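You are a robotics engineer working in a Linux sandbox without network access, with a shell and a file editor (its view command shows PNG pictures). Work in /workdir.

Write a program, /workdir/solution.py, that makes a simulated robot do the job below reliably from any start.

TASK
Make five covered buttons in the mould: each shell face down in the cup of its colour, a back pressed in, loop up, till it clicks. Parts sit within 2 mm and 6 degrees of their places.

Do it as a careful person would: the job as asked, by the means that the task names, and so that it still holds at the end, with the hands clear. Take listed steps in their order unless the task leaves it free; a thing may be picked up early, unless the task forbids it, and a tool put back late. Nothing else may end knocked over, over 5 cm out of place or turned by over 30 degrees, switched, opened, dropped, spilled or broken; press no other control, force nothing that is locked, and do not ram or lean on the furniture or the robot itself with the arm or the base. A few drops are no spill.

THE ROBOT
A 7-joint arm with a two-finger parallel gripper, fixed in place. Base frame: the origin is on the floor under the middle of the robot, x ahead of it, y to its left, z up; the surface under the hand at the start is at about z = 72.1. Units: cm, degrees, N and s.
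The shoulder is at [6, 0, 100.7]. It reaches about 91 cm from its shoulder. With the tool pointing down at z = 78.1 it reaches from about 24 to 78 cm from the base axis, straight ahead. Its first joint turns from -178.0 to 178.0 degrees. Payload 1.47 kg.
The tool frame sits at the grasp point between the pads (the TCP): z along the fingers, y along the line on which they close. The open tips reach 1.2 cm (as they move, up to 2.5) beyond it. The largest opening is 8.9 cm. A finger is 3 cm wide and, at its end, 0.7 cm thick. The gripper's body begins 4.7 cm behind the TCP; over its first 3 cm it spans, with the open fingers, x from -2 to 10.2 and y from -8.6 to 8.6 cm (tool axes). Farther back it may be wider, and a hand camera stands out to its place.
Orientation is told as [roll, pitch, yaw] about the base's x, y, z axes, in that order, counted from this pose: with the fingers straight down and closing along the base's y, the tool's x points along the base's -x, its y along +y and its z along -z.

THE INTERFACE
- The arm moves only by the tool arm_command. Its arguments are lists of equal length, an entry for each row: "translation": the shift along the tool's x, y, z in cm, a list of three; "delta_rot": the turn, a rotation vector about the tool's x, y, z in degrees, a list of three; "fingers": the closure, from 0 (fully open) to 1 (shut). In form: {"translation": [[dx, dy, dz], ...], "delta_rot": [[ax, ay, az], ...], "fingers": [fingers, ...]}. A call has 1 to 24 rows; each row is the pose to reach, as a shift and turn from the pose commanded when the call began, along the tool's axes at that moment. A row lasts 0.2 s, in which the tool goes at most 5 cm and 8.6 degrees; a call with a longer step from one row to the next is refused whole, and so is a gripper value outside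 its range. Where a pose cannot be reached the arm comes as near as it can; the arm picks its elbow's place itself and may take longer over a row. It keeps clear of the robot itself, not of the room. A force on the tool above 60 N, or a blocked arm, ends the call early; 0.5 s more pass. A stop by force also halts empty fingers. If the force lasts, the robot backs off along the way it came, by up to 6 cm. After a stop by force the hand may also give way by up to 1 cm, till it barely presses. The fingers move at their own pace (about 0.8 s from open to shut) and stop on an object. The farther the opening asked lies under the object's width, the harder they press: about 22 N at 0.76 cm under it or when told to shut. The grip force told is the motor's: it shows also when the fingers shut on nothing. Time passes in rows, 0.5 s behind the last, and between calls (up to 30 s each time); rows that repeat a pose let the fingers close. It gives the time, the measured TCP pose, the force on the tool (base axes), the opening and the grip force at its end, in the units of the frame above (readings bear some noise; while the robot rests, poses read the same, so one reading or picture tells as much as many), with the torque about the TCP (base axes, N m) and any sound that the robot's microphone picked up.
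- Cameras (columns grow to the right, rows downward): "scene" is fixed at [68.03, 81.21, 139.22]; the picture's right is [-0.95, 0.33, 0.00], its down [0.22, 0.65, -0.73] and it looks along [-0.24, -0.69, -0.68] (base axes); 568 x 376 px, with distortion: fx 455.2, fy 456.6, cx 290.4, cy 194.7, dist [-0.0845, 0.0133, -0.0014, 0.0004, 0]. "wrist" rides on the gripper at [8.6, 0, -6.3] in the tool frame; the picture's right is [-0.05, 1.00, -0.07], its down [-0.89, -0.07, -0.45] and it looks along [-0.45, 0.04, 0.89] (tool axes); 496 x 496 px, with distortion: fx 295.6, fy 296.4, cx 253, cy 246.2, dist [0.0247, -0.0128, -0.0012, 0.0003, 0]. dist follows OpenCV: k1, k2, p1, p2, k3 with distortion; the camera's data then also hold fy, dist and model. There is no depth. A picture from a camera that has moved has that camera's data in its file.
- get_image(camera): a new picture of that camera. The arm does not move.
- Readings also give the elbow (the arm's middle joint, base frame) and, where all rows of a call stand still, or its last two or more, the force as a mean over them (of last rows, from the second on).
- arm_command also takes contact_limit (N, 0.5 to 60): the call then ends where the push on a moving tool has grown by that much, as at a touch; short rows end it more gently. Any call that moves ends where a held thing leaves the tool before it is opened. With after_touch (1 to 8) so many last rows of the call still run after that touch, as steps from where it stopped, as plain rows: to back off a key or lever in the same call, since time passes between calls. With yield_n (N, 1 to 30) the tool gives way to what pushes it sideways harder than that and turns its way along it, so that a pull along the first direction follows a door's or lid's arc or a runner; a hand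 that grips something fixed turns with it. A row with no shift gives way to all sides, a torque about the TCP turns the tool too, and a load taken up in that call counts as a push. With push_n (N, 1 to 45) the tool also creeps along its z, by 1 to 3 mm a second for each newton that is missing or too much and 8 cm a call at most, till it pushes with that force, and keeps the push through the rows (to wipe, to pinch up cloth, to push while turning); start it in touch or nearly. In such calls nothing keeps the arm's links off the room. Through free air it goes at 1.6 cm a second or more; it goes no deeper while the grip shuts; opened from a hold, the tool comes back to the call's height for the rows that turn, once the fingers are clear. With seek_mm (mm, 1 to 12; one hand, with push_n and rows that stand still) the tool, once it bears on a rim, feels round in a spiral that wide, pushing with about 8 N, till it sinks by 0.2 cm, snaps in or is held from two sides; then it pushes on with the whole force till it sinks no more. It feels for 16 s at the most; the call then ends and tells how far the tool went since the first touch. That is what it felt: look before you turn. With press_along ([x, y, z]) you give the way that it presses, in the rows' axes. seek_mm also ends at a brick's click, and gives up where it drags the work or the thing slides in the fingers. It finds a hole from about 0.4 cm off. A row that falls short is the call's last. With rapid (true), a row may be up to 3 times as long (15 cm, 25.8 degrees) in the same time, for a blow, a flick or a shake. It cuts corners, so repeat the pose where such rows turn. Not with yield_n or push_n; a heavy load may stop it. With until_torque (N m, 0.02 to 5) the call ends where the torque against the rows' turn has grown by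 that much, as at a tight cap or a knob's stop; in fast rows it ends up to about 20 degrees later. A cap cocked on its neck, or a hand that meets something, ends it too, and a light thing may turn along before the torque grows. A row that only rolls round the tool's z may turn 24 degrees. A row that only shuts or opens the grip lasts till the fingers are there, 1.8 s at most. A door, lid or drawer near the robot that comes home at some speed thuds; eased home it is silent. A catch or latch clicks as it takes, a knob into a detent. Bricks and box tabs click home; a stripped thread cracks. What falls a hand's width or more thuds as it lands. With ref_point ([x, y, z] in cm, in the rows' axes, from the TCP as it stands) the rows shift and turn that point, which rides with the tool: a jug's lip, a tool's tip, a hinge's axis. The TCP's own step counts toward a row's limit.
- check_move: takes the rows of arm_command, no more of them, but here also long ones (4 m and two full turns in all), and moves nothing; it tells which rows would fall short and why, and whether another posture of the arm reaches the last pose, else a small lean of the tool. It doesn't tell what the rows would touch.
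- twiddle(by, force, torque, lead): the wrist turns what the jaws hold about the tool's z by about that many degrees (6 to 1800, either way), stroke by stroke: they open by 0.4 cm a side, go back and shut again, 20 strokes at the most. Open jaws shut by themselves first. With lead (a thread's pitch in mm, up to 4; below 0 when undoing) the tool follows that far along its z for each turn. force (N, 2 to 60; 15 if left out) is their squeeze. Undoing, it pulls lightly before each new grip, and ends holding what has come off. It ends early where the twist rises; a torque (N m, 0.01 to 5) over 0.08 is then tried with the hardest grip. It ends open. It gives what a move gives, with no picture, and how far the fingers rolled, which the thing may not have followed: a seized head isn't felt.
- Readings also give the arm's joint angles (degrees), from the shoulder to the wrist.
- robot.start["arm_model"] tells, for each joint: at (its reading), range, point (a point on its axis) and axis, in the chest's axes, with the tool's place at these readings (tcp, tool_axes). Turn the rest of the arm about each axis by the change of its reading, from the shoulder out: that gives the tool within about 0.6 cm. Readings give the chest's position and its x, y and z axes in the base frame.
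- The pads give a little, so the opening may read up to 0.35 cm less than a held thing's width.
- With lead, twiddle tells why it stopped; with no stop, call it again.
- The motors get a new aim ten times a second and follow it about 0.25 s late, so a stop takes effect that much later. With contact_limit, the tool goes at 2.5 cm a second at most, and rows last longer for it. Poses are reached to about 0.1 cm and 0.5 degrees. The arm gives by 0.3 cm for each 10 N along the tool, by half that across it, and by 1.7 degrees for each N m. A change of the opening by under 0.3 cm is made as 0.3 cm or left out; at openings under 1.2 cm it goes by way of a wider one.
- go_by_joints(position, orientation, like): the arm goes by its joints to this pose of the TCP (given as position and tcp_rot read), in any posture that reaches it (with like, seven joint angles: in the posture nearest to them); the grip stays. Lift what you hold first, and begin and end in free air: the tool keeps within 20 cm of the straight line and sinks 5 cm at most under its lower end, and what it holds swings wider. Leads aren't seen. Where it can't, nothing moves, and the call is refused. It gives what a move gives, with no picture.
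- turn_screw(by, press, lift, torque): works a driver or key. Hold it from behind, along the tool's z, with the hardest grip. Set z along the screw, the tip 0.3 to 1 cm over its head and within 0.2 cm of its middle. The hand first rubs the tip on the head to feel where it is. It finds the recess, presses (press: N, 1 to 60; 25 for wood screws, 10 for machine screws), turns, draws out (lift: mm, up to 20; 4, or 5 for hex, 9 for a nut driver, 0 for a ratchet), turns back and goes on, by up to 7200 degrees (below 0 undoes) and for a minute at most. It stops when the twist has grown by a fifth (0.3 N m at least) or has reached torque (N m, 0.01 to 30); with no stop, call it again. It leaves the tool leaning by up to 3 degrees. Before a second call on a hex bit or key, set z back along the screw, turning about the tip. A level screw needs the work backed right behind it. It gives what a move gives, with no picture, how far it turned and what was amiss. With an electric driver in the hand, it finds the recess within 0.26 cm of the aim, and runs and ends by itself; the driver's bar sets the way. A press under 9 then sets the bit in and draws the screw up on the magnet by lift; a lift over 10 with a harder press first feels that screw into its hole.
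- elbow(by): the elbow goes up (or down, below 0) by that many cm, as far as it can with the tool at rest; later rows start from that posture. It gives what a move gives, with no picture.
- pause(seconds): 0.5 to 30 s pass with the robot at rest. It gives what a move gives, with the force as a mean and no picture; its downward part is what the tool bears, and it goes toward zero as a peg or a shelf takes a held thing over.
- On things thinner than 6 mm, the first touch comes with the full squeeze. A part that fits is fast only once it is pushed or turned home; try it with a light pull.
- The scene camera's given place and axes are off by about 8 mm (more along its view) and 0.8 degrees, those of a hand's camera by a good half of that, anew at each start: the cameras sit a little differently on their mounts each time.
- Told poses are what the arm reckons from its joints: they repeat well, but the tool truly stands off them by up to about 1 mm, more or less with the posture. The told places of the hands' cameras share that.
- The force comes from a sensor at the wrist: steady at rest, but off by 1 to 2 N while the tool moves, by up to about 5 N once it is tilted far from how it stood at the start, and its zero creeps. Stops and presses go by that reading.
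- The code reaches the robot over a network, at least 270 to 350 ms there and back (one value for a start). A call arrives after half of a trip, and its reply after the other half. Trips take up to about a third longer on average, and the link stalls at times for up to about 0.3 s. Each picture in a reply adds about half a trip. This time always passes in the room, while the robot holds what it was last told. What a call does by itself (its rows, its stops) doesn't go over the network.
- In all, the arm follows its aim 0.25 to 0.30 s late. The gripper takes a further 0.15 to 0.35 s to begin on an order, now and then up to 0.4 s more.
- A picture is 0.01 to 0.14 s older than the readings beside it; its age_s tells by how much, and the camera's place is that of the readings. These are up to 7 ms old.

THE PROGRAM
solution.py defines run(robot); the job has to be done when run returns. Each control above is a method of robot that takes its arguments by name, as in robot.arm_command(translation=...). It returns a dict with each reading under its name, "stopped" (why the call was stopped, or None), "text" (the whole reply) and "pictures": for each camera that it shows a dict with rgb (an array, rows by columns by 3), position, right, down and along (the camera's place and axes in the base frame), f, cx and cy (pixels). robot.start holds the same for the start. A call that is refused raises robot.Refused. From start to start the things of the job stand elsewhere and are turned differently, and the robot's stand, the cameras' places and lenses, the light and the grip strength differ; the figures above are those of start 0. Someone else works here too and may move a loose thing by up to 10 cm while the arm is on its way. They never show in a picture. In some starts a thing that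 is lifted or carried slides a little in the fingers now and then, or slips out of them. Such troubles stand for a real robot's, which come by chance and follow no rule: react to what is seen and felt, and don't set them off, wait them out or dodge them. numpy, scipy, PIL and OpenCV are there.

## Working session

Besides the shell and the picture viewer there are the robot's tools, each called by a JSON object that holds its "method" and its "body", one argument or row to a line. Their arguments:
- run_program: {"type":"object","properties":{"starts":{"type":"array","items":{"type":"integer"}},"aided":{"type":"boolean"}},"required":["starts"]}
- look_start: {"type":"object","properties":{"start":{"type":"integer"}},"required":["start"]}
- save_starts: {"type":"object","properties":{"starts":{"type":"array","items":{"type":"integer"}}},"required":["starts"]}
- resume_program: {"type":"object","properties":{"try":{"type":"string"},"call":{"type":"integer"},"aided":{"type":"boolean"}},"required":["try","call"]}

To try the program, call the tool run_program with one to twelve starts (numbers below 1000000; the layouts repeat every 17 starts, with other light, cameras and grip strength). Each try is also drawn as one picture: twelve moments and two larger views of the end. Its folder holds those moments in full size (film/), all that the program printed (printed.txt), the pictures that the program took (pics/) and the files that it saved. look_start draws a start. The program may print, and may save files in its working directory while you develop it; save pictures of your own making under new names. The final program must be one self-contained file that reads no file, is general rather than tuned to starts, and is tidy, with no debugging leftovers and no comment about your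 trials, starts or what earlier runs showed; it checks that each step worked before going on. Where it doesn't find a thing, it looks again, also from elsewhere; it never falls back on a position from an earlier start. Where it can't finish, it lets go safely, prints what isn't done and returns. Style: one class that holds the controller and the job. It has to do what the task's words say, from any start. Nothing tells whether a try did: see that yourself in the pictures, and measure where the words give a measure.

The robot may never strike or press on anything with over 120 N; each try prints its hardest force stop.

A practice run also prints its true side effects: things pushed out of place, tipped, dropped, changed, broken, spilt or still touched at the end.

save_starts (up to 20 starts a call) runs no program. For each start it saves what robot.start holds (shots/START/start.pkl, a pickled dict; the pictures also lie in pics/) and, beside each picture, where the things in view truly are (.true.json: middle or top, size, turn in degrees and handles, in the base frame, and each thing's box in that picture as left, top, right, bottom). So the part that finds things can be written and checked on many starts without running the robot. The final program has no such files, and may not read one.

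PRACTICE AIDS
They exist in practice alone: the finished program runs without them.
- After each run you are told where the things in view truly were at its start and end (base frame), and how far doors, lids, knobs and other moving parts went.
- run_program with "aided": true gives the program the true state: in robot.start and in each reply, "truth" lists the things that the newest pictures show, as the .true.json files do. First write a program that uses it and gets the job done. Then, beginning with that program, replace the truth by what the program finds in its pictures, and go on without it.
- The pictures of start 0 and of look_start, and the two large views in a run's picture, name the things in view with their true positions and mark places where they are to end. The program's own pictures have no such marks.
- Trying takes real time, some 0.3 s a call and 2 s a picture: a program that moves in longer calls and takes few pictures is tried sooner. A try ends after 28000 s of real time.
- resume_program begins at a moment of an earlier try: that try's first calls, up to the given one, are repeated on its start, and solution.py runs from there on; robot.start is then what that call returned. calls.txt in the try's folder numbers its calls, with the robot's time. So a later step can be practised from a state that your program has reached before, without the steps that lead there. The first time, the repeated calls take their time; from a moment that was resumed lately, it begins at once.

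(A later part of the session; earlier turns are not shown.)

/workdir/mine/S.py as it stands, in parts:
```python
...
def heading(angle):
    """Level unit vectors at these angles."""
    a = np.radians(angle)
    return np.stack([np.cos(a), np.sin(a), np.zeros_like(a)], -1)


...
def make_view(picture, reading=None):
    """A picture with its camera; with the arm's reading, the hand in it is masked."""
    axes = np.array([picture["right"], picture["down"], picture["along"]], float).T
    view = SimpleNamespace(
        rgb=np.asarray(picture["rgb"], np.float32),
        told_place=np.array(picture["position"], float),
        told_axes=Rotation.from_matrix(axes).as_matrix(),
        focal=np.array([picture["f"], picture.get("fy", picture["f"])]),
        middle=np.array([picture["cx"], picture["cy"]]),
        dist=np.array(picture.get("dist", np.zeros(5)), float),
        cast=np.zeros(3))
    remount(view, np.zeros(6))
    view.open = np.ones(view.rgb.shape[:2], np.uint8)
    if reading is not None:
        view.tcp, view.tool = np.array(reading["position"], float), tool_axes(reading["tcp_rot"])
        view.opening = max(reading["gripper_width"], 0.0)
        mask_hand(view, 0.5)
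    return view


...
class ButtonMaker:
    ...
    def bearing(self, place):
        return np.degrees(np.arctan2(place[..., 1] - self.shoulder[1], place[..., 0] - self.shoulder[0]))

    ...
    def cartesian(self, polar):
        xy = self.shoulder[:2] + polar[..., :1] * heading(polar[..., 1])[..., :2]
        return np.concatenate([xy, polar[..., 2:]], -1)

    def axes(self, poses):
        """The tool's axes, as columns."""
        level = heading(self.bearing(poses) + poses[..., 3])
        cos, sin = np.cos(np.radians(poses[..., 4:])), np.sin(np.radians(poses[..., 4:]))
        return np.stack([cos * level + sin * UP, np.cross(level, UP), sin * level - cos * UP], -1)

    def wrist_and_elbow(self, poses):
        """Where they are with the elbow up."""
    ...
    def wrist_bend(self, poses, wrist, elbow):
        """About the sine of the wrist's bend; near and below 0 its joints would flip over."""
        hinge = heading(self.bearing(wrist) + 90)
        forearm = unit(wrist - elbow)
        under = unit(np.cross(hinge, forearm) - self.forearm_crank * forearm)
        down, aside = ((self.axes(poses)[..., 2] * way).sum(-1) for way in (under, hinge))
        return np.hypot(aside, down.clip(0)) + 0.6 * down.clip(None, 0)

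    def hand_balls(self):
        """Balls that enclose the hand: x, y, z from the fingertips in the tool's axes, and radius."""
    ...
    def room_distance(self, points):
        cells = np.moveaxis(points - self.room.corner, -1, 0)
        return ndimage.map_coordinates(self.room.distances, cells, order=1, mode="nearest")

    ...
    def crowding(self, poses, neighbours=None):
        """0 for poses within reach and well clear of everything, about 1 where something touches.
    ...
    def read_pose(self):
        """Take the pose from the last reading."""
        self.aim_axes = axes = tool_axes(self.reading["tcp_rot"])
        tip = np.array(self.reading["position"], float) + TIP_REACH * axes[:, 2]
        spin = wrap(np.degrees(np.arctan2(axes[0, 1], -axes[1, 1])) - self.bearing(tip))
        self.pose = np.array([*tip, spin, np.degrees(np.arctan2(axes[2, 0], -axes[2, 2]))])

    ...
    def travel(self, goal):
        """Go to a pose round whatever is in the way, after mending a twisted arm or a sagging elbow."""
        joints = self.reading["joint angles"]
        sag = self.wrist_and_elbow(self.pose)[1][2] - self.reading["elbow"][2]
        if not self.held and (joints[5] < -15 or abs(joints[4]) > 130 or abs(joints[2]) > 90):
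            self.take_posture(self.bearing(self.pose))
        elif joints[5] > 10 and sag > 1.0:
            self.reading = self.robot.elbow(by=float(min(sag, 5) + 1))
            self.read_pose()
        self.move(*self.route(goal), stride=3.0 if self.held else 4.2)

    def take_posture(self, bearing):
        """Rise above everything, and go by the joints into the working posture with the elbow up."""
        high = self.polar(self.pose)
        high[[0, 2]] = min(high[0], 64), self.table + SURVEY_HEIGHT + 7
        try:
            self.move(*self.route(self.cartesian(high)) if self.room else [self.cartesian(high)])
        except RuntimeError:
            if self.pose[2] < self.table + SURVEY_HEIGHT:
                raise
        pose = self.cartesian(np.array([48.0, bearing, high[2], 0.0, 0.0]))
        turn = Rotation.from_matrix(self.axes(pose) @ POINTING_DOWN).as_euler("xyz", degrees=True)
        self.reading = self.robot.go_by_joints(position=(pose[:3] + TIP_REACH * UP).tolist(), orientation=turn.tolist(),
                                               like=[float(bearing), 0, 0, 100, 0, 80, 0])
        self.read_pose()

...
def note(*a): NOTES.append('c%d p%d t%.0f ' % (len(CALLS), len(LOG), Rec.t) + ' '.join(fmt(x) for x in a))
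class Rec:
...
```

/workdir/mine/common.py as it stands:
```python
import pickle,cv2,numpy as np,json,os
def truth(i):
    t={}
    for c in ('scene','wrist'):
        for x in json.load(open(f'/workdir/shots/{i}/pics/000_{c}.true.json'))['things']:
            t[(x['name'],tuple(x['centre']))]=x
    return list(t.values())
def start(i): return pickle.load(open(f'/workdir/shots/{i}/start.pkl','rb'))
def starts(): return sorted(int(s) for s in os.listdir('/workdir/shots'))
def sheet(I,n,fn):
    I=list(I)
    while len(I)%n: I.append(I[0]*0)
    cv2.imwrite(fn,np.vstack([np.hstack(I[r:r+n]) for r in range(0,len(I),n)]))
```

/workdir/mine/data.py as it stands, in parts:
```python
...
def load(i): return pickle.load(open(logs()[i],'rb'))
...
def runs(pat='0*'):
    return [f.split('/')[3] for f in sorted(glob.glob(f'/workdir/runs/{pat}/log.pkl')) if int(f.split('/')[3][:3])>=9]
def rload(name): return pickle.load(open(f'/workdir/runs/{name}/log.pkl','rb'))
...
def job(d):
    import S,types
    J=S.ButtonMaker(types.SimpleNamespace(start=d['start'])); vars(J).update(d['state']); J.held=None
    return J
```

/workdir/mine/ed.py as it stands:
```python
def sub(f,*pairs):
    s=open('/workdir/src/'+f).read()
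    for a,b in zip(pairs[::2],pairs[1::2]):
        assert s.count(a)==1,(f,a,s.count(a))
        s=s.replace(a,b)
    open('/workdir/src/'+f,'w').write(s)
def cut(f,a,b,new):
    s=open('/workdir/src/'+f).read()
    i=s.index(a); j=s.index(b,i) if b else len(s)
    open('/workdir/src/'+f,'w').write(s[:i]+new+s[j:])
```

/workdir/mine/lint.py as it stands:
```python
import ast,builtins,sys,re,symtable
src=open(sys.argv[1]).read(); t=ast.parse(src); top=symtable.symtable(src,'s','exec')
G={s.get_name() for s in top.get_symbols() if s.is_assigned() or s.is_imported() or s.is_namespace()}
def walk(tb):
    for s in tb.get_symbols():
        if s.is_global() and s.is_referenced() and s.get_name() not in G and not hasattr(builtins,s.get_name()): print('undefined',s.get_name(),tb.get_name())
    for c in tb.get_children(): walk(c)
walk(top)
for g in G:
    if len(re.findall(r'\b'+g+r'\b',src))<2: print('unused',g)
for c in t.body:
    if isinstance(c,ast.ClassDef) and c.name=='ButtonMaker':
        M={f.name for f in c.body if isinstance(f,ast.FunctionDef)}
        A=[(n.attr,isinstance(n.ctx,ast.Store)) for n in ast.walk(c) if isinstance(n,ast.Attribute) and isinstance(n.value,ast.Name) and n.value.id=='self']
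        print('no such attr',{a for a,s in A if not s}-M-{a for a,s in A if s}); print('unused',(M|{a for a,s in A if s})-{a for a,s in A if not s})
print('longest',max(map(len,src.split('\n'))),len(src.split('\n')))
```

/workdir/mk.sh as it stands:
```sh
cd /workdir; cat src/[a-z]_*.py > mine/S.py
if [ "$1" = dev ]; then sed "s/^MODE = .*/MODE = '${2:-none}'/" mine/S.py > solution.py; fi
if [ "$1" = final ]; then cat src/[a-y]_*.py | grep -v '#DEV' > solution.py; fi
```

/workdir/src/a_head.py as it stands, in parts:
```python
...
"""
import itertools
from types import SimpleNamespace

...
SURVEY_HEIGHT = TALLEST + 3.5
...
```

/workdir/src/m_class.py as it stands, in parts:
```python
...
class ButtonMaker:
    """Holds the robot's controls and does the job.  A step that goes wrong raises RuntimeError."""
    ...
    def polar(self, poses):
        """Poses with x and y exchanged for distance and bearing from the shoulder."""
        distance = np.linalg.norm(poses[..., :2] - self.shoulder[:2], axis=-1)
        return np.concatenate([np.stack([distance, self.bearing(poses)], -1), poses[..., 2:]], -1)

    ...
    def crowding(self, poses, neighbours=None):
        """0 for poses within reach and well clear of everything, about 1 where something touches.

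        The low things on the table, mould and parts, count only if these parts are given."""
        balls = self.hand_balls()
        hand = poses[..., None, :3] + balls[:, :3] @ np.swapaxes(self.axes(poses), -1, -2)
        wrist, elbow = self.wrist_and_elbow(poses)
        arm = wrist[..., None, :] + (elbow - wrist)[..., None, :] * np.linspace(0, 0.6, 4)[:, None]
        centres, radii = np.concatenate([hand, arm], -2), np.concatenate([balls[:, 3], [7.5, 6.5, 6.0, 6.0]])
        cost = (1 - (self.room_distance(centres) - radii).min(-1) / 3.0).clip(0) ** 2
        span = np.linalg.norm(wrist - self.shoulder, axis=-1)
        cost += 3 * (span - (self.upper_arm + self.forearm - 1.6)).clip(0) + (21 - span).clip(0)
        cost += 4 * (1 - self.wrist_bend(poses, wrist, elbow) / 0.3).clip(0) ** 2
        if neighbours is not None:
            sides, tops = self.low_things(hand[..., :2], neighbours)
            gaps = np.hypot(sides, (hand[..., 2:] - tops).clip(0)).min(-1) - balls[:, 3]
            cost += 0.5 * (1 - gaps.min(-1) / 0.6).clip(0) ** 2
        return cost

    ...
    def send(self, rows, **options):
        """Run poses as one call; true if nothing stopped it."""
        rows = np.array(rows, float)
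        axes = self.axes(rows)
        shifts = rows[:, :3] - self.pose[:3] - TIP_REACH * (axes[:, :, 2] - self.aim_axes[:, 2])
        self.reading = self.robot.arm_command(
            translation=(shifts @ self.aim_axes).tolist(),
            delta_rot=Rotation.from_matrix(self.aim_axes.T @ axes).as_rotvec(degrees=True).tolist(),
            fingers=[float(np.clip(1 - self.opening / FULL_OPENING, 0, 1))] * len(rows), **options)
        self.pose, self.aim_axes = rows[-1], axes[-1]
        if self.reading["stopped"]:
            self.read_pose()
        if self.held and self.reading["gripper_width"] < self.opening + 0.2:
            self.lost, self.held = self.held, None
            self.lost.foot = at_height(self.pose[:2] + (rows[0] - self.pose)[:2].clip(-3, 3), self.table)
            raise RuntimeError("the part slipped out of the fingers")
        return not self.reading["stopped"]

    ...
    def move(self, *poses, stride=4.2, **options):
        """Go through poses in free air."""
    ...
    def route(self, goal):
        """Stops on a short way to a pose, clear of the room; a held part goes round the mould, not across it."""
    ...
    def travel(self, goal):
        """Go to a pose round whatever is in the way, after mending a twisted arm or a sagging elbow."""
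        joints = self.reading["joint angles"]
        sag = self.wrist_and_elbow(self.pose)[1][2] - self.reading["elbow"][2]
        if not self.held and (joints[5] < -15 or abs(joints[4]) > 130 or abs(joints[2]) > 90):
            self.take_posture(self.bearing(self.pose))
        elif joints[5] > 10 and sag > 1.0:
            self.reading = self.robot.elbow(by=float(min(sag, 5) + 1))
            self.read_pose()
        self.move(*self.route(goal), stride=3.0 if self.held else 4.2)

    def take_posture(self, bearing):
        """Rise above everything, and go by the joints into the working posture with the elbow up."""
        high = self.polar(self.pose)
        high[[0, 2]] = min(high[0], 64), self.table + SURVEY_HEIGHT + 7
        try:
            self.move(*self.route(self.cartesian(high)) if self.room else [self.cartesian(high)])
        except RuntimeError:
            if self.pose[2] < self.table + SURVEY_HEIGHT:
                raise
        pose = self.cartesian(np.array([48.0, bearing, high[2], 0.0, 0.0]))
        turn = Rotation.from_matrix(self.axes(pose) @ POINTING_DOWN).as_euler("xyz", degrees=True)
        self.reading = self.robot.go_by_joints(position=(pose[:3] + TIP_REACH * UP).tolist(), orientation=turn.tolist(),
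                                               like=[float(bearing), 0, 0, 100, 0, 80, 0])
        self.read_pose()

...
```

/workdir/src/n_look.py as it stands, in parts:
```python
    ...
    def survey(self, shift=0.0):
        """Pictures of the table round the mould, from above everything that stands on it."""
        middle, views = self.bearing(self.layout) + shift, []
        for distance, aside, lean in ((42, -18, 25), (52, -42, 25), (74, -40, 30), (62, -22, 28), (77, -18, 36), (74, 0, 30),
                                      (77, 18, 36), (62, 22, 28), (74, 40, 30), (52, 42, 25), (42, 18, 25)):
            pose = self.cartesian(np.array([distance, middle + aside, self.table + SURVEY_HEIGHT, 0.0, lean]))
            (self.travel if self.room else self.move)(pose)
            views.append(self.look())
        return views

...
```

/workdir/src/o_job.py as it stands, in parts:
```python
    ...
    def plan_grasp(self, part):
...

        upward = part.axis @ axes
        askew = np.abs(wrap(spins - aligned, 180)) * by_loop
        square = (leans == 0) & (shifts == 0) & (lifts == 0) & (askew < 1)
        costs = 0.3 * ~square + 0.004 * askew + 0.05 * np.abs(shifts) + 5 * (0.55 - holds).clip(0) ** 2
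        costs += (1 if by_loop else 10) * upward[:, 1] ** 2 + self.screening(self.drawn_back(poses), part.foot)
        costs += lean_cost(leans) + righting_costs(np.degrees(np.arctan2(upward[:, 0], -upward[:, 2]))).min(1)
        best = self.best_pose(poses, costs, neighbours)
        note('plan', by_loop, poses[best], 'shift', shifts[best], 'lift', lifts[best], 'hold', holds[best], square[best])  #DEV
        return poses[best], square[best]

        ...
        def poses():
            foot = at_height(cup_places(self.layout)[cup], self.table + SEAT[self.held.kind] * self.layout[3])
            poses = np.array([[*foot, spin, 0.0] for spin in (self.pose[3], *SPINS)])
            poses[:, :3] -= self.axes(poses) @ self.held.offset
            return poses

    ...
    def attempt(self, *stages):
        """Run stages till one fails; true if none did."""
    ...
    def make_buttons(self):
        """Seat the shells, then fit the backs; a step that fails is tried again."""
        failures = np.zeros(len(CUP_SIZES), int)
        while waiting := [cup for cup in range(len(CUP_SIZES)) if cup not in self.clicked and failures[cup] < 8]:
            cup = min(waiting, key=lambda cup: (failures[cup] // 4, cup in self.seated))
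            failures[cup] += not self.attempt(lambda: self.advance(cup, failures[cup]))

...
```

View /workdir/mine/s.png

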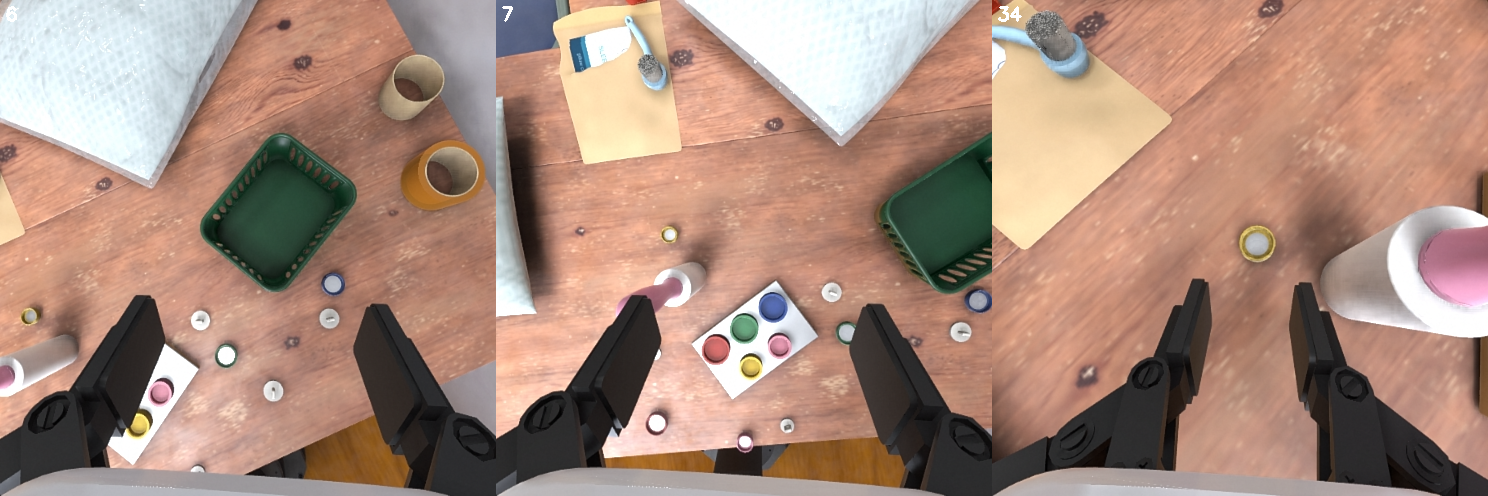

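```bash
cd /workdir && cat > solution.py <<'E'
import numpy as np
def run(robot):
    def show(t,o): print(t,o['position'],o['tcp_rot'],np.round(o['joint angles']),o['elbow'],o['text'].split('chest axes')[1][70:300].replace('\n',' '))
    show('s',robot.start)
    print(robot.check_move(translation=[[3,0,-4]],delta_rot=[[0,0,0]],fingers=[.5])['text'][:400])
    for _ in range(3): show('e',robot.elbow(by=10))
E
cd mine; python3 - <<'E'
from data import *
from S import *
np.set_printoptions(linewidth=250,precision=1,suppress=True)
rows=[]
for r in runs('01[678]*'):
    d=rload(r); J=job(d); prev=None; n=0; g=0
    def lat(o):
        J.reading=o; J.read_pose(); w,e=J.wrist_and_elbow(J.pose); return np.linalg.norm(e-o['elbow']), e[2]-o['elbow'][2]
    for nm,k,o in d['calls']:
        if nm=='elbow': n+=1; rows.append([*lat(prev),*lat(o),prev['joint angles'][5],o['joint angles'][5],np.linalg.norm(np.subtract(o['position'],prev['position']))])
        g+=nm=='go_by_joints'
        if 'position' in o: prev=o
    print(r[:3],r[9:],n,g,end='; ')
rows=np.array(rows); print(); print(np.percentile(rows,[0,10,50,90,100],axis=0))
E
```

```text
016 57 23 8; 016 58 6 2; 017 59 8 2; 017 60 11 1; 017 61 17 2; 017 62 6 1; 018 36 2 1; 018 37 1 1; 018 38 1 1; 018 41 3 1; 018 54 4 1; 018 63 6 1; 018 64 6 1; 018 65 1 1; 018 66 2 1; 018 67 7 1; 018 68 3 1; 018 69 2 1; 
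[[ 4.   1.   1.  -0.7 13.6 20.1  0. ]
 [ 6.5  1.1  3.3  0.3 26.4 34.   0. ]
 [ 9.2  1.8  4.7  0.5 51.  47.8  0.1]
 [13.9  3.5  5.7  0.6 70.2 66.3  0.1]
 [23.9 13.  18.2  7.5 99.5 99.9  0.1]]
```

{"method": "resume_program", "body": {
  "try": "018_start36",
  "call": 186,
  "aided": true
}}

```text
start 36: the program ran to its end; ended at 385 s after 4 calls; force stops 0; side effects: none; picture: runs/019_start36/film.png
truly, at the start (base frame, cm): red button shell middle [30.4, 62.1, 72.9], turned -172.0 degrees; green button shell middle [33.3, 39.5, 72.9], turned -120.0 degrees; blue button shell middle [42.9, 34.0, 72.9], turned 101.0 degrees; yellow button shell middle [10.8, 54.7, 72.9], turned -172.0 degrees; pink button shell middle [24.8, 63.5, 72.9], turned 115.0 degrees; large button back middle [63.3, 31.9, 73.2], turned 66.0 degrees; large button back middle [65.7, 50.9, 73.2], turned 147.0 degrees; large button back middle [36.1, 76.1, 73.2], turned -72.0 degrees; small button back middle [59.8, 46.5, 73.2], turned -62.0 degrees; small button back middle [26.6, 43.2, 73.2], turned -64.0 degrees; grey button shell middle [21.3, 51.6, 72.9], turned 90.0 degrees; button mould middle [44.1, 47.5, 73.6], turned -27.0 degrees
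truly, at the end (base frame, cm): red button shell middle [40.2, 52.4, 74.6], turned 176.0 degrees; green button shell middle [45.3, 49.9, 74.6], turned -126.0 degrees; blue button shell middle [50.5, 47.3, 74.6], turned 91.0 degrees; yellow button shell middle [40.3, 46.2, 74.6], turned 157.0 degrees; pink button shell middle [45.4, 43.6, 74.6], turned 94.0 degrees; large button back middle [45.3, 49.9, 75.5], turned 89.0 degrees; large button back middle [45.6, 31.3, 73.2], turned -90.0 degrees; large button back middle [36.1, 76.1, 73.2], turned -72.0 degrees; small button back middle [59.8, 46.5, 73.2], turned -62.0 degrees; small button back middle [26.6, 43.2, 73.2], turned -64.0 degrees; button mould middle [44.1, 47.5, 73.6], turned -27.0 degrees; grey button shell middle [21.3, 51.6, 72.9], turned 90.0 degrees; lint roller middle [48.4, 64.4, 74.9], turned 131.0 degrees
s [35.01, 29.73, 91.68] [0.3, 35.1, -165.1] [ 176.   37. -116.  158.   29.   16.   21.] [-9.31, 5.91, 125.49] 
would fall short: row 1 (row 1: the arm would meet the robot's body; short by 4.9 cm and 0.0 degrees; another posture of the arm reaches the last pose)
e [35.02, 29.72, 91.65] [0.3, 35.1, -165.1] [ 175.   37. -116.  158.   29.   16.   21.] [-9.31, 5.98, 125.5] 
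e [35.02, 29.72, 91.65] [0.3, 35.1, -165.1] [ 175.   37. -116.  158.   29.   16.   21.] [-9.31, 5.98, 125.5] 
e [35.02, 29.72, 91.65] [0.3, 35.1, -165.1] [ 175.   37. -116.  158.   29.   16.   21.] [-9.31, 5.98, 125.5]
```

```bash
cd /workdir/mine; cat > t22.py <<'E'
from data import *
from S import *
import sys
np.set_printoptions(linewidth=250,precision=1,suppress=True)
rows=[]
for r in runs(sys.argv[1]):
    d=rload(r); J=job(d)
    for i,(nm,k,o) in enumerate(d['calls']):
        if 'position' not in o or (r=='018_start36' and i>186): continue
        J.reading=o; J.read_pose(); w,e=J.wrist_and_elbow(J.pose); q=o['joint angles']
        rows.append([(e-J.shoulder)@heading(J.bearing(w)),np.linalg.norm(w-J.shoulder),abs(q[2]),q[3],q[5],J.wrist_bend(J.pose,w,e),J.pose[2]-J.table,q[1]])
R=np.array(rows)
for lo,hi in zip([-20,-8,-4,0,4,8,12,16],[-8,-4,0,4,8,12,16,40]):
    m=R[(R[:,0]>=lo)&(R[:,0]<hi)]
    if len(m): print(lo,hi,len(m),'low',(m[:,6]<3).sum(),'mid',((m[:,6]>3)&(m[:,6]<25)).sum(),'span',np.percentile(m[:,1],[0,50]),'J3',np.percentile(m[:,2],[50,90,100]),'J4',m[:,3].max(),'J2',np.median(m[:,7]))
for lo,hi in zip([-1,.2,.3,.4,.5,.6],[.2,.3,.4,.5,.6,2]):
    m=R[(R[:,5]>=lo)&(R[:,5]<hi)]
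    if len(m): print(lo,hi,len(m),'J6',np.percentile(m[:,4],[0,10,50]),'J3',np.percentile(m[:,2],[50,90,100]))
for p in ([42,0,28.5,0,25],[52,0,28.5,0,25],[52,0,28.5,0,22],[48,0,35.5,0,0],[56,0,35.5,0,0],[46,0,28.5,0,15],[32,0,0,0,0],[32,0,6.5,0,0],[40,0,6.5,0,0],[42.8,0,14,-30,35],[47.3,0,9,-30,25]):
    P=J.cartesian(np.array(p)+[0,0,J.table,0,0.]); w,e=J.wrist_and_elbow(P); print(p,'%.1f %.1f %.2f'%((e-J.shoulder)@heading(J.bearing(w)),np.linalg.norm(w-J.shoulder),J.wrist_bend(P,w,e)))
E
python3 t22.py '01[678]*'
```

```text
-20 -8 83 low 0 mid 6 span [21.7 31.9] J3 [ 15.5 134.9 155.1] J4 164.3 J2 -32.2
-8 -4 24 low 0 mid 21 span [21.2 23.8] J3 [ 16.2  57.1 116. ] J4 162.7 J2 -23.299999999999997
-4 0 132 low 0 mid 54 span [21.6 39.7] J3 [ 24.4  59.3 146.8] J4 163.4 J2 -13.2
0 4 126 low 1 mid 106 span [20.9 29. ] J3 [ 13.7  49.  127.8] J4 162.3 J2 -9.0
4 8 188 low 5 mid 149 span [19.9 32.4] J3 [ 16.5  43.  137.7] J4 159.1 J2 0.7
8 12 348 low 56 mid 224 span [21.8 37.8] J3 [ 18.8  45.1 103.5] J4 155.2 J2 10.7
12 16 624 low 170 mid 454 span [25.3 41.3] J3 [ 16.9  33.1 152.6] J4 146.7 J2 19.6
16 40 3167 low 1068 mid 1931 span [28.9 51. ] J3 [ 15.1  31.4 138. ] J4 142.5 J2 35.7
0.2 0.3 6 J6 [13.5 13.5 14.1] J3 [22.4 26.3 26.9]
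0.3 0.4 146 J6 [-7.7 15.7 21.3] J3 [14.8 42.3 82.9]
0.4 0.5 292 J6 [-5.3 20.  27.9] J3 [ 17.6  36.1 127.8]
0.5 0.6 812 J6 [-9.3 31.2 35.1] J3 [ 17.8  36.1 138. ]
0.6 2 3436 J6 [ 8.8 39.  46.4] J3 [ 15.3  34.5 155.1]
[42, 0, 28.5, 0, 25] -10.9 31.8 0.67
[52, 0, 28.5, 0, 25] -0.4 39.8 0.62
[52, 0, 28.5, 0, 22] 0.5 41.2 0.68
[48, 0, 35.5, 0, 0] 5.6 52.8 1.00
[56, 0, 35.5, 0, 0] 14.2 59.1 1.00
[46, 0, 28.5, 0, 15] -3.1 39.8 0.80
[32, 0, 0, 0, 0] 6.9 24.4 0.30
[32, 0, 6.5, 0, 0] -0.5 24.9 0.54
[40, 0, 6.5, 0, 0] 6.8 32.8 0.57
[42.8, 0, 14, -30, 35] -0.9 23.8 0.40
[47.3, 0, 9, -30, 25] 7.4 30.7 0.30
```

```bash
cd /workdir/mine; cat > t23.py <<'E'
from data import *
from S import *
np.set_printoptions(linewidth=250,precision=1,suppress=True)
for r in ('018_start54','018_start37'):
    d=rload(r); J=job(d); J.opening=3.95; balls=J.hand_balls()
    print(r,'map radius by height',[round(float(6-J.room_distance(np.array([[44.9,65.8,J.table+z]]))[0]),1) for z in (1,4,7,10,13,16,19)])
    for lean in (35,45,55,65):
        row=[]
        for spin in (-44,-54,-64,-74,-84):
            p=np.array([47.6,67.5,J.table+1.3,spin,lean]); h=p[:3]+balls[:,:3]@J.axes(p).T
            c=(J.room_distance(h)-balls[:,3]); t=np.hypot(h[:,0]-44.9,h[:,1]-59.8)-np.where(h[:,2]-J.table<11,2.45,1.3)-balls[:,3]
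            w,e=J.wrist_and_elbow(p)
            row.append('%5.1f/%4.1f b%2d s%4.1f c%.2f'%(c.min(),t.min(),t.argmin(),np.linalg.norm(w-J.shoulder)-J.upper_arm-J.forearm,J.crowding(p)))
        print(lean,' | '.join(row))
E
python3 t23.py
```

```text
018_start54 map radius by height [2.9, 2.9, 2.9, 2.9, 2.6, 2.1, 1.9]
35  -2.4/-1.8 b 7 s-2.6 c3.19 |  -1.7/-1.0 b 7 s-0.6 c5.37 |  -1.0/-0.0 b 7 s 1.7 c11.56 |  -0.1/ 1.0 b 7 s 4.2 c18.47 |   0.9/ 2.1 b 7 s 6.9 c25.89
45  -2.5/-1.7 b 7 s-4.1 c3.36 |  -1.4/-0.6 b 7 s-1.7 c2.13 |  -0.5/ 0.6 b 7 s 1.1 c9.53 |   0.5/ 1.7 b 6 s 4.3 c18.24 |   1.7/ 2.5 b 6 s 7.5 c28.18
55  -2.0/-1.4 b 7 s-5.0 c2.76 |  -1.0/-0.1 b 7 s-2.2 c1.79 |  -1.5/ 1.2 b 7 s 1.0 c10.23 |  -0.9/ 2.0 b 6 s 4.7 c20.87 |  -1.5/ 2.8 b 4 s 8.5 c34.34
65  -2.1/-1.0 b 7 s-5.3 c2.89 |  -1.0/ 0.4 b 7 s-2.2 c1.77 |  -4.3/ 1.3 b 6 s 1.4 c15.03 |  -4.6/ 2.2 b 6 s 5.4 c27.45 |  -5.0/ 2.8 b 4 s 9.6 c43.56
018_start37 map radius by height [2.9, 2.9, 2.9, 2.9, 2.2, 1.9, 1.9]
35  -2.3/-1.8 b 7 s-2.6 c3.17 |  -1.7/-1.0 b 7 s-0.6 c5.38 |  -1.0/-0.0 b 7 s 1.7 c11.58 |  -0.1/ 1.0 b 7 s 4.2 c18.49 |   1.0/ 2.1 b 7 s 6.9 c25.92
45  -2.5/-1.7 b 7 s-4.1 c3.36 |  -1.8/-0.6 b 7 s-1.7 c2.55 |  -0.7/ 0.6 b 7 s 1.1 c9.74 |   0.4/ 1.7 b 6 s 4.3 c18.34 |   1.6/ 2.5 b 6 s 7.6 c27.68
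55  -2.5/-1.4 b 7 s-5.0 c3.36 |  -1.4/-0.1 b 7 s-2.2 c2.19 |  -0.2/ 1.2 b 7 s 1.1 c9.13 |  -0.9/ 2.0 b 6 s 4.7 c20.51 |  -1.3/ 2.8 b 4 s 8.5 c32.32
65  -2.1/-1.0 b 7 s-5.2 c2.88 |  -1.0/ 0.4 b 7 s-2.2 c1.75 |  -3.0/ 1.3 b 6 s 1.4 c13.07 |  -4.6/ 2.2 b 6 s 5.4 c27.57 |  -5.0/ 2.8 b 4 s 9.6 c40.85
```

```bash
cd /workdir && cat > /tmp/e.py <<'E'
import sys; sys.path.insert(0,'mine')
from ed import *
sub('a_head.py','import itertools\n','import contextlib\nimport itertools\n')
sub('n_look.py', '''            pose = self.cartesian(np.array([distance, middle + aside, self.table + SURVEY_HEIGHT, 0.0, lean]))
            (self.travel if self.room else self.move)(pose)
''', '''            self.move(self.cartesian(np.array([distance, middle + aside, self.table + SURVEY_HEIGHT, 0.0, lean])))
''', '''        middle, views = self.bearing(self.layout) + shift, []
''', '''        middle, views = self.bearing(self.layout) + shift, []
        if self.room:
            self.take_posture(middle)
''')
cut('m_class.py', '    def take_posture(', '        turn = Rotation.from_matrix(self.axes(pose)', '''    def take_posture(self, bearing):
        """Rise above everything by a way that the arm can go, and go by the joints into the working posture."""
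        distance, here, _, spin, lean = self.polar(self.pose)
        top = self.table + SURVEY_HEIGHT + 7
        for goal in self.cartesian(np.array([[min(distance, 64), here, top, spin, lean], [62, here, top, spin, 0],
                                             [56, here - 20, top, 0, 0], [56, here + 20, top, 0, 0]])):
            with contextlib.suppress(RuntimeError):
                self.move(*self.route(goal) if self.room else [goal])
            if self.pose[2] > self.table + SURVEY_HEIGHT:
                break
        else:
            raise RuntimeError("the arm could not rise")
        pose = self.cartesian(np.array([48.0, bearing, top, 0.0, 0.0]))
''')
sub('m_class.py', '''        cost = (1 - (self.room_distance(centres) - radii).min(-1) / 3.0).clip(0) ** 2
        span = np.linalg.norm(wrist - self.shoulder, axis=-1)
        cost += 3 * (span - (self.upper_arm + self.forearm - 1.6)).clip(0) + (21 - span).clip(0)
        cost += 4 * (1 - self.wrist_bend(poses, wrist, elbow) / 0.3).clip(0) ** 2
''', '''        clearance = (self.room_distance(centres) - radii).min(-1)
        span, bend = np.linalg.norm(wrist - self.shoulder, axis=-1), self.wrist_bend(poses, wrist, elbow)
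        cost = (1 - clearance / 3).clip(0) ** 2 - clearance.clip(None, 0)
        cost += 3 * (span - (self.upper_arm + self.forearm - 1.6)).clip(0)
        cost += (21 - span).clip(0) + 0.002 * (34 - span).clip(0) ** 2
        cost += 4 * (1 - bend / 0.3).clip(0) ** 2 + 0.15 * (1 - bend / 0.5).clip(0) ** 2
''', '''            self.lost, self.held = self.held, None
            self.lost.foot''', '''            self.lost, self.held, self.opening = self.held, None, self.opening + 1.5
            self.lost.foot''', 'abs(joints[2]) > 90', 'abs(joints[2]) > 75')
sub('o_job.py', '''        note('plan',''', '''        if not by_loop and not part.astray and self.crowding(poses[best]) > 1:
            self.opening = part.width + 0.55
        note('plan',''', 'failures[cup] < 8]', 'failures[cup] < 12]')
E
python3 /tmp/e.py && sh mk.sh dev && python3 mine/lint.py solution.py && cat >> solution.py <<'E'
def run(robot):
    d = pickle.load(open('/workdir/runs/018_start36/log.pkl', 'rb'))
    J = ButtonMaker(SimpleNamespace(start=d['start'])); vars(J).update(d['state']); J.robot = Rec(robot); J.reading = robot.start; J.read_pose()
    J.attempt(J.retrieve)
    for n, k, o in CALLS: 
        if 'position' in o: print(n, o['position'], np.round(o['joint angles']))
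E
```

```text
no such attr set()
unused {'work', '__init__'}
longest 182 1502
```

{"method": "resume_program", "body": {
  "try": "018_start36",
  "call": 186,
  "aided": true
}}

```text
start 36: the program ran to its end; ended at 398 s after 11 calls; force stops 0; side effects: none; picture: runs/020_start36/film.png
truly, at the start (base frame, cm): red button shell middle [30.4, 62.1, 72.9], turned -172.0 degrees; green button shell middle [33.3, 39.5, 72.9], turned -120.0 degrees; blue button shell middle [42.9, 34.0, 72.9], turned 101.0 degrees; yellow button shell middle [10.8, 54.7, 72.9], turned -172.0 degrees; pink button shell middle [24.8, 63.5, 72.9], turned 115.0 degrees; large button back middle [63.3, 31.9, 73.2], turned 66.0 degrees; large button back middle [65.7, 50.9, 73.2], turned 147.0 degrees; large button back middle [36.1, 76.1, 73.2], turned -72.0 degrees; small button back middle [59.8, 46.5, 73.2], turned -62.0 degrees; small button back middle [26.6, 43.2, 73.2], turned -64.0 degrees; grey button shell middle [21.3, 51.6, 72.9], turned 90.0 degrees; button mould middle [44.1, 47.5, 73.6], turned -27.0 degrees
truly, at the end (base frame, cm): red button shell middle [40.2, 52.4, 74.6], turned 176.0 degrees; green button shell middle [45.3, 49.9, 74.6], turned -126.0 degrees; blue button shell middle [50.5, 47.3, 74.6], turned 91.0 degrees; yellow button shell middle [40.3, 46.2, 74.6], turned 157.0 degrees; pink button shell middle [45.4, 43.6, 74.6], turned 94.0 degrees; large button back middle [45.3, 49.9, 75.5], turned 89.0 degrees; large button back middle [45.6, 31.3, 73.2], turned -90.0 degrees; large button back middle [36.1, 76.1, 73.2], turned -72.0 degrees; small button back middle [59.8, 46.5, 73.2], turned -62.0 degrees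; small button back middle [26.6, 43.2, 73.2], turned -64.0 degrees; button mould middle [44.1, 47.5, 73.6], turned -27.0 degrees; lint roller middle [48.4, 64.4, 74.9], turned 131.0 degrees; grey button shell middle [21.3, 51.6, 72.9], turned 90.0 degrees
arm_command [35.02, 29.72, 91.65] [ 175.   37. -116.  158.   29.   16.   21.]
arm_command [50.17, 43.63, 110.43] [ 61.  47. -51.  34.  36. 109.  19.]
go_by_joints [40.13, 33.79, 110.51] [46.  1. -1. 93.  0. 86. -0.]
arm_command [41.66, 30.77, 88.83] [ 42.  -1.   2. 136. -15.  33.  44.]
arm_command [36.37, 37.11, 88.49] [ 52.   8.  12. 127. -48.  53. 117.]
arm_command [45.47, 32.13, 83.97] [ 34.  17.   8. 117. -10.  46.  99.]
arm_command [40.78, 46.25, 88.18] [ 66.  48.   2.  66. -36.  95. 133.]
```

```bash
cd /workdir && sh mk.sh dev && python3 mine/lint.py solution.py && grep -c "^def run" solution.py && df -h . | tail -1 && cat > mine/ok.py <<'E'
"""Per dev run: troubles and things moved."""
import sys,re
from data import *
for r in runs(sys.argv[1]):
    L=open(f'/workdir/runs/{r}/notes.txt').read().split('\n'); d=rload(r)
    rest=[(l.split()[3][0],float(l.split()[5])) for l in L if ' rest ' in l and 'TROUBLE' not in l]
    print(r,'rests',' '.join('%s%.2f'%x for x in rest),'joints',sum(c[0]=='go_by_joints' for c in d['calls']),'maxF %.0f'%max(np.linalg.norm(c[2].get('wrist_force',0)) for c in d['calls']),'surges',sum(' surge ' in l for l in L),L[-2].split()[-1])
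E
cd mine; python3 ok.py '018*'
```

```text
no such attr set()
unused {'work', '__init__'}
longest 182 1502
2
/dev/vda        252G  6.9G   75G   9% /
018_start36 rests s0.17 b0.14 s0.05 s0.20 s0.15 joints 1 maxF 27 surges 0 48.40
018_start37 rests s0.13 s0.10 s0.10 s0.26 s0.01 b0.14 b0.14 b0.10 b0.16 b0.10 joints 1 maxF 28 surges 9 40.42
018_start38 rests s0.07 s0.22 s0.21 s0.11 s0.09 b0.18 b0.14 b0.14 b0.14 b0.14 joints 1 maxF 28 surges 4 37.75
018_start41 rests s0.05 s0.28 s0.12 s0.13 s0.07 b0.15 b0.12 b0.15 b0.18 b0.13 joints 1 maxF 29 surges 7 40.88
018_start54 rests s0.44 s0.05 s0.02 s0.10 s0.02 s0.17 b0.12 b0.13 b0.16 b0.16 b0.14 joints 1 maxF 28 surges 3 52.83
018_start63 rests s0.09 s0.03 s0.08 s0.14 s0.12 b0.35 b0.15 b0.14 b0.13 b0.13 joints 1 maxF 19 surges 0 44.42
018_start64 rests s0.15 s0.02 s0.28 s0.13 s0.19 b0.62 b0.17 b0.07 b0.11 b0.15 b0.13 joints 1 maxF 30 surges 9 53.88
018_start65 rests s0.09 s0.16 s0.18 s0.31 s0.13 b0.16 b0.14 b0.13 b0.16 b0.14 joints 1 maxF 29 surges 5 39.54
018_start66 rests s0.08 s0.03 s0.09 s0.11 s0.23 b0.14 b0.19 b0.14 b0.13 b0.13 joints 1 maxF 31 surges 7 36.26
018_start67 rests s0.08 s-0.00 s0.06 s0.02 b0.13 b0.15 b0.15 b0.15 b0.13 joints 1 maxF 29 surges 1 74.98
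018_start68 rests s0.14 s0.14 s0.05 s0.12 s-0.02 b0.12 b0.09 b0.17 b0.14 b0.14 joints 1 maxF 22 surges 0 39.05
018_start69 rests s0.05 s0.28 s0.26 s0.05 s0.12 b0.12 b0.29 b0.13 b0.13 b0.14 joints 1 maxF 12 surges 0 42.81
```

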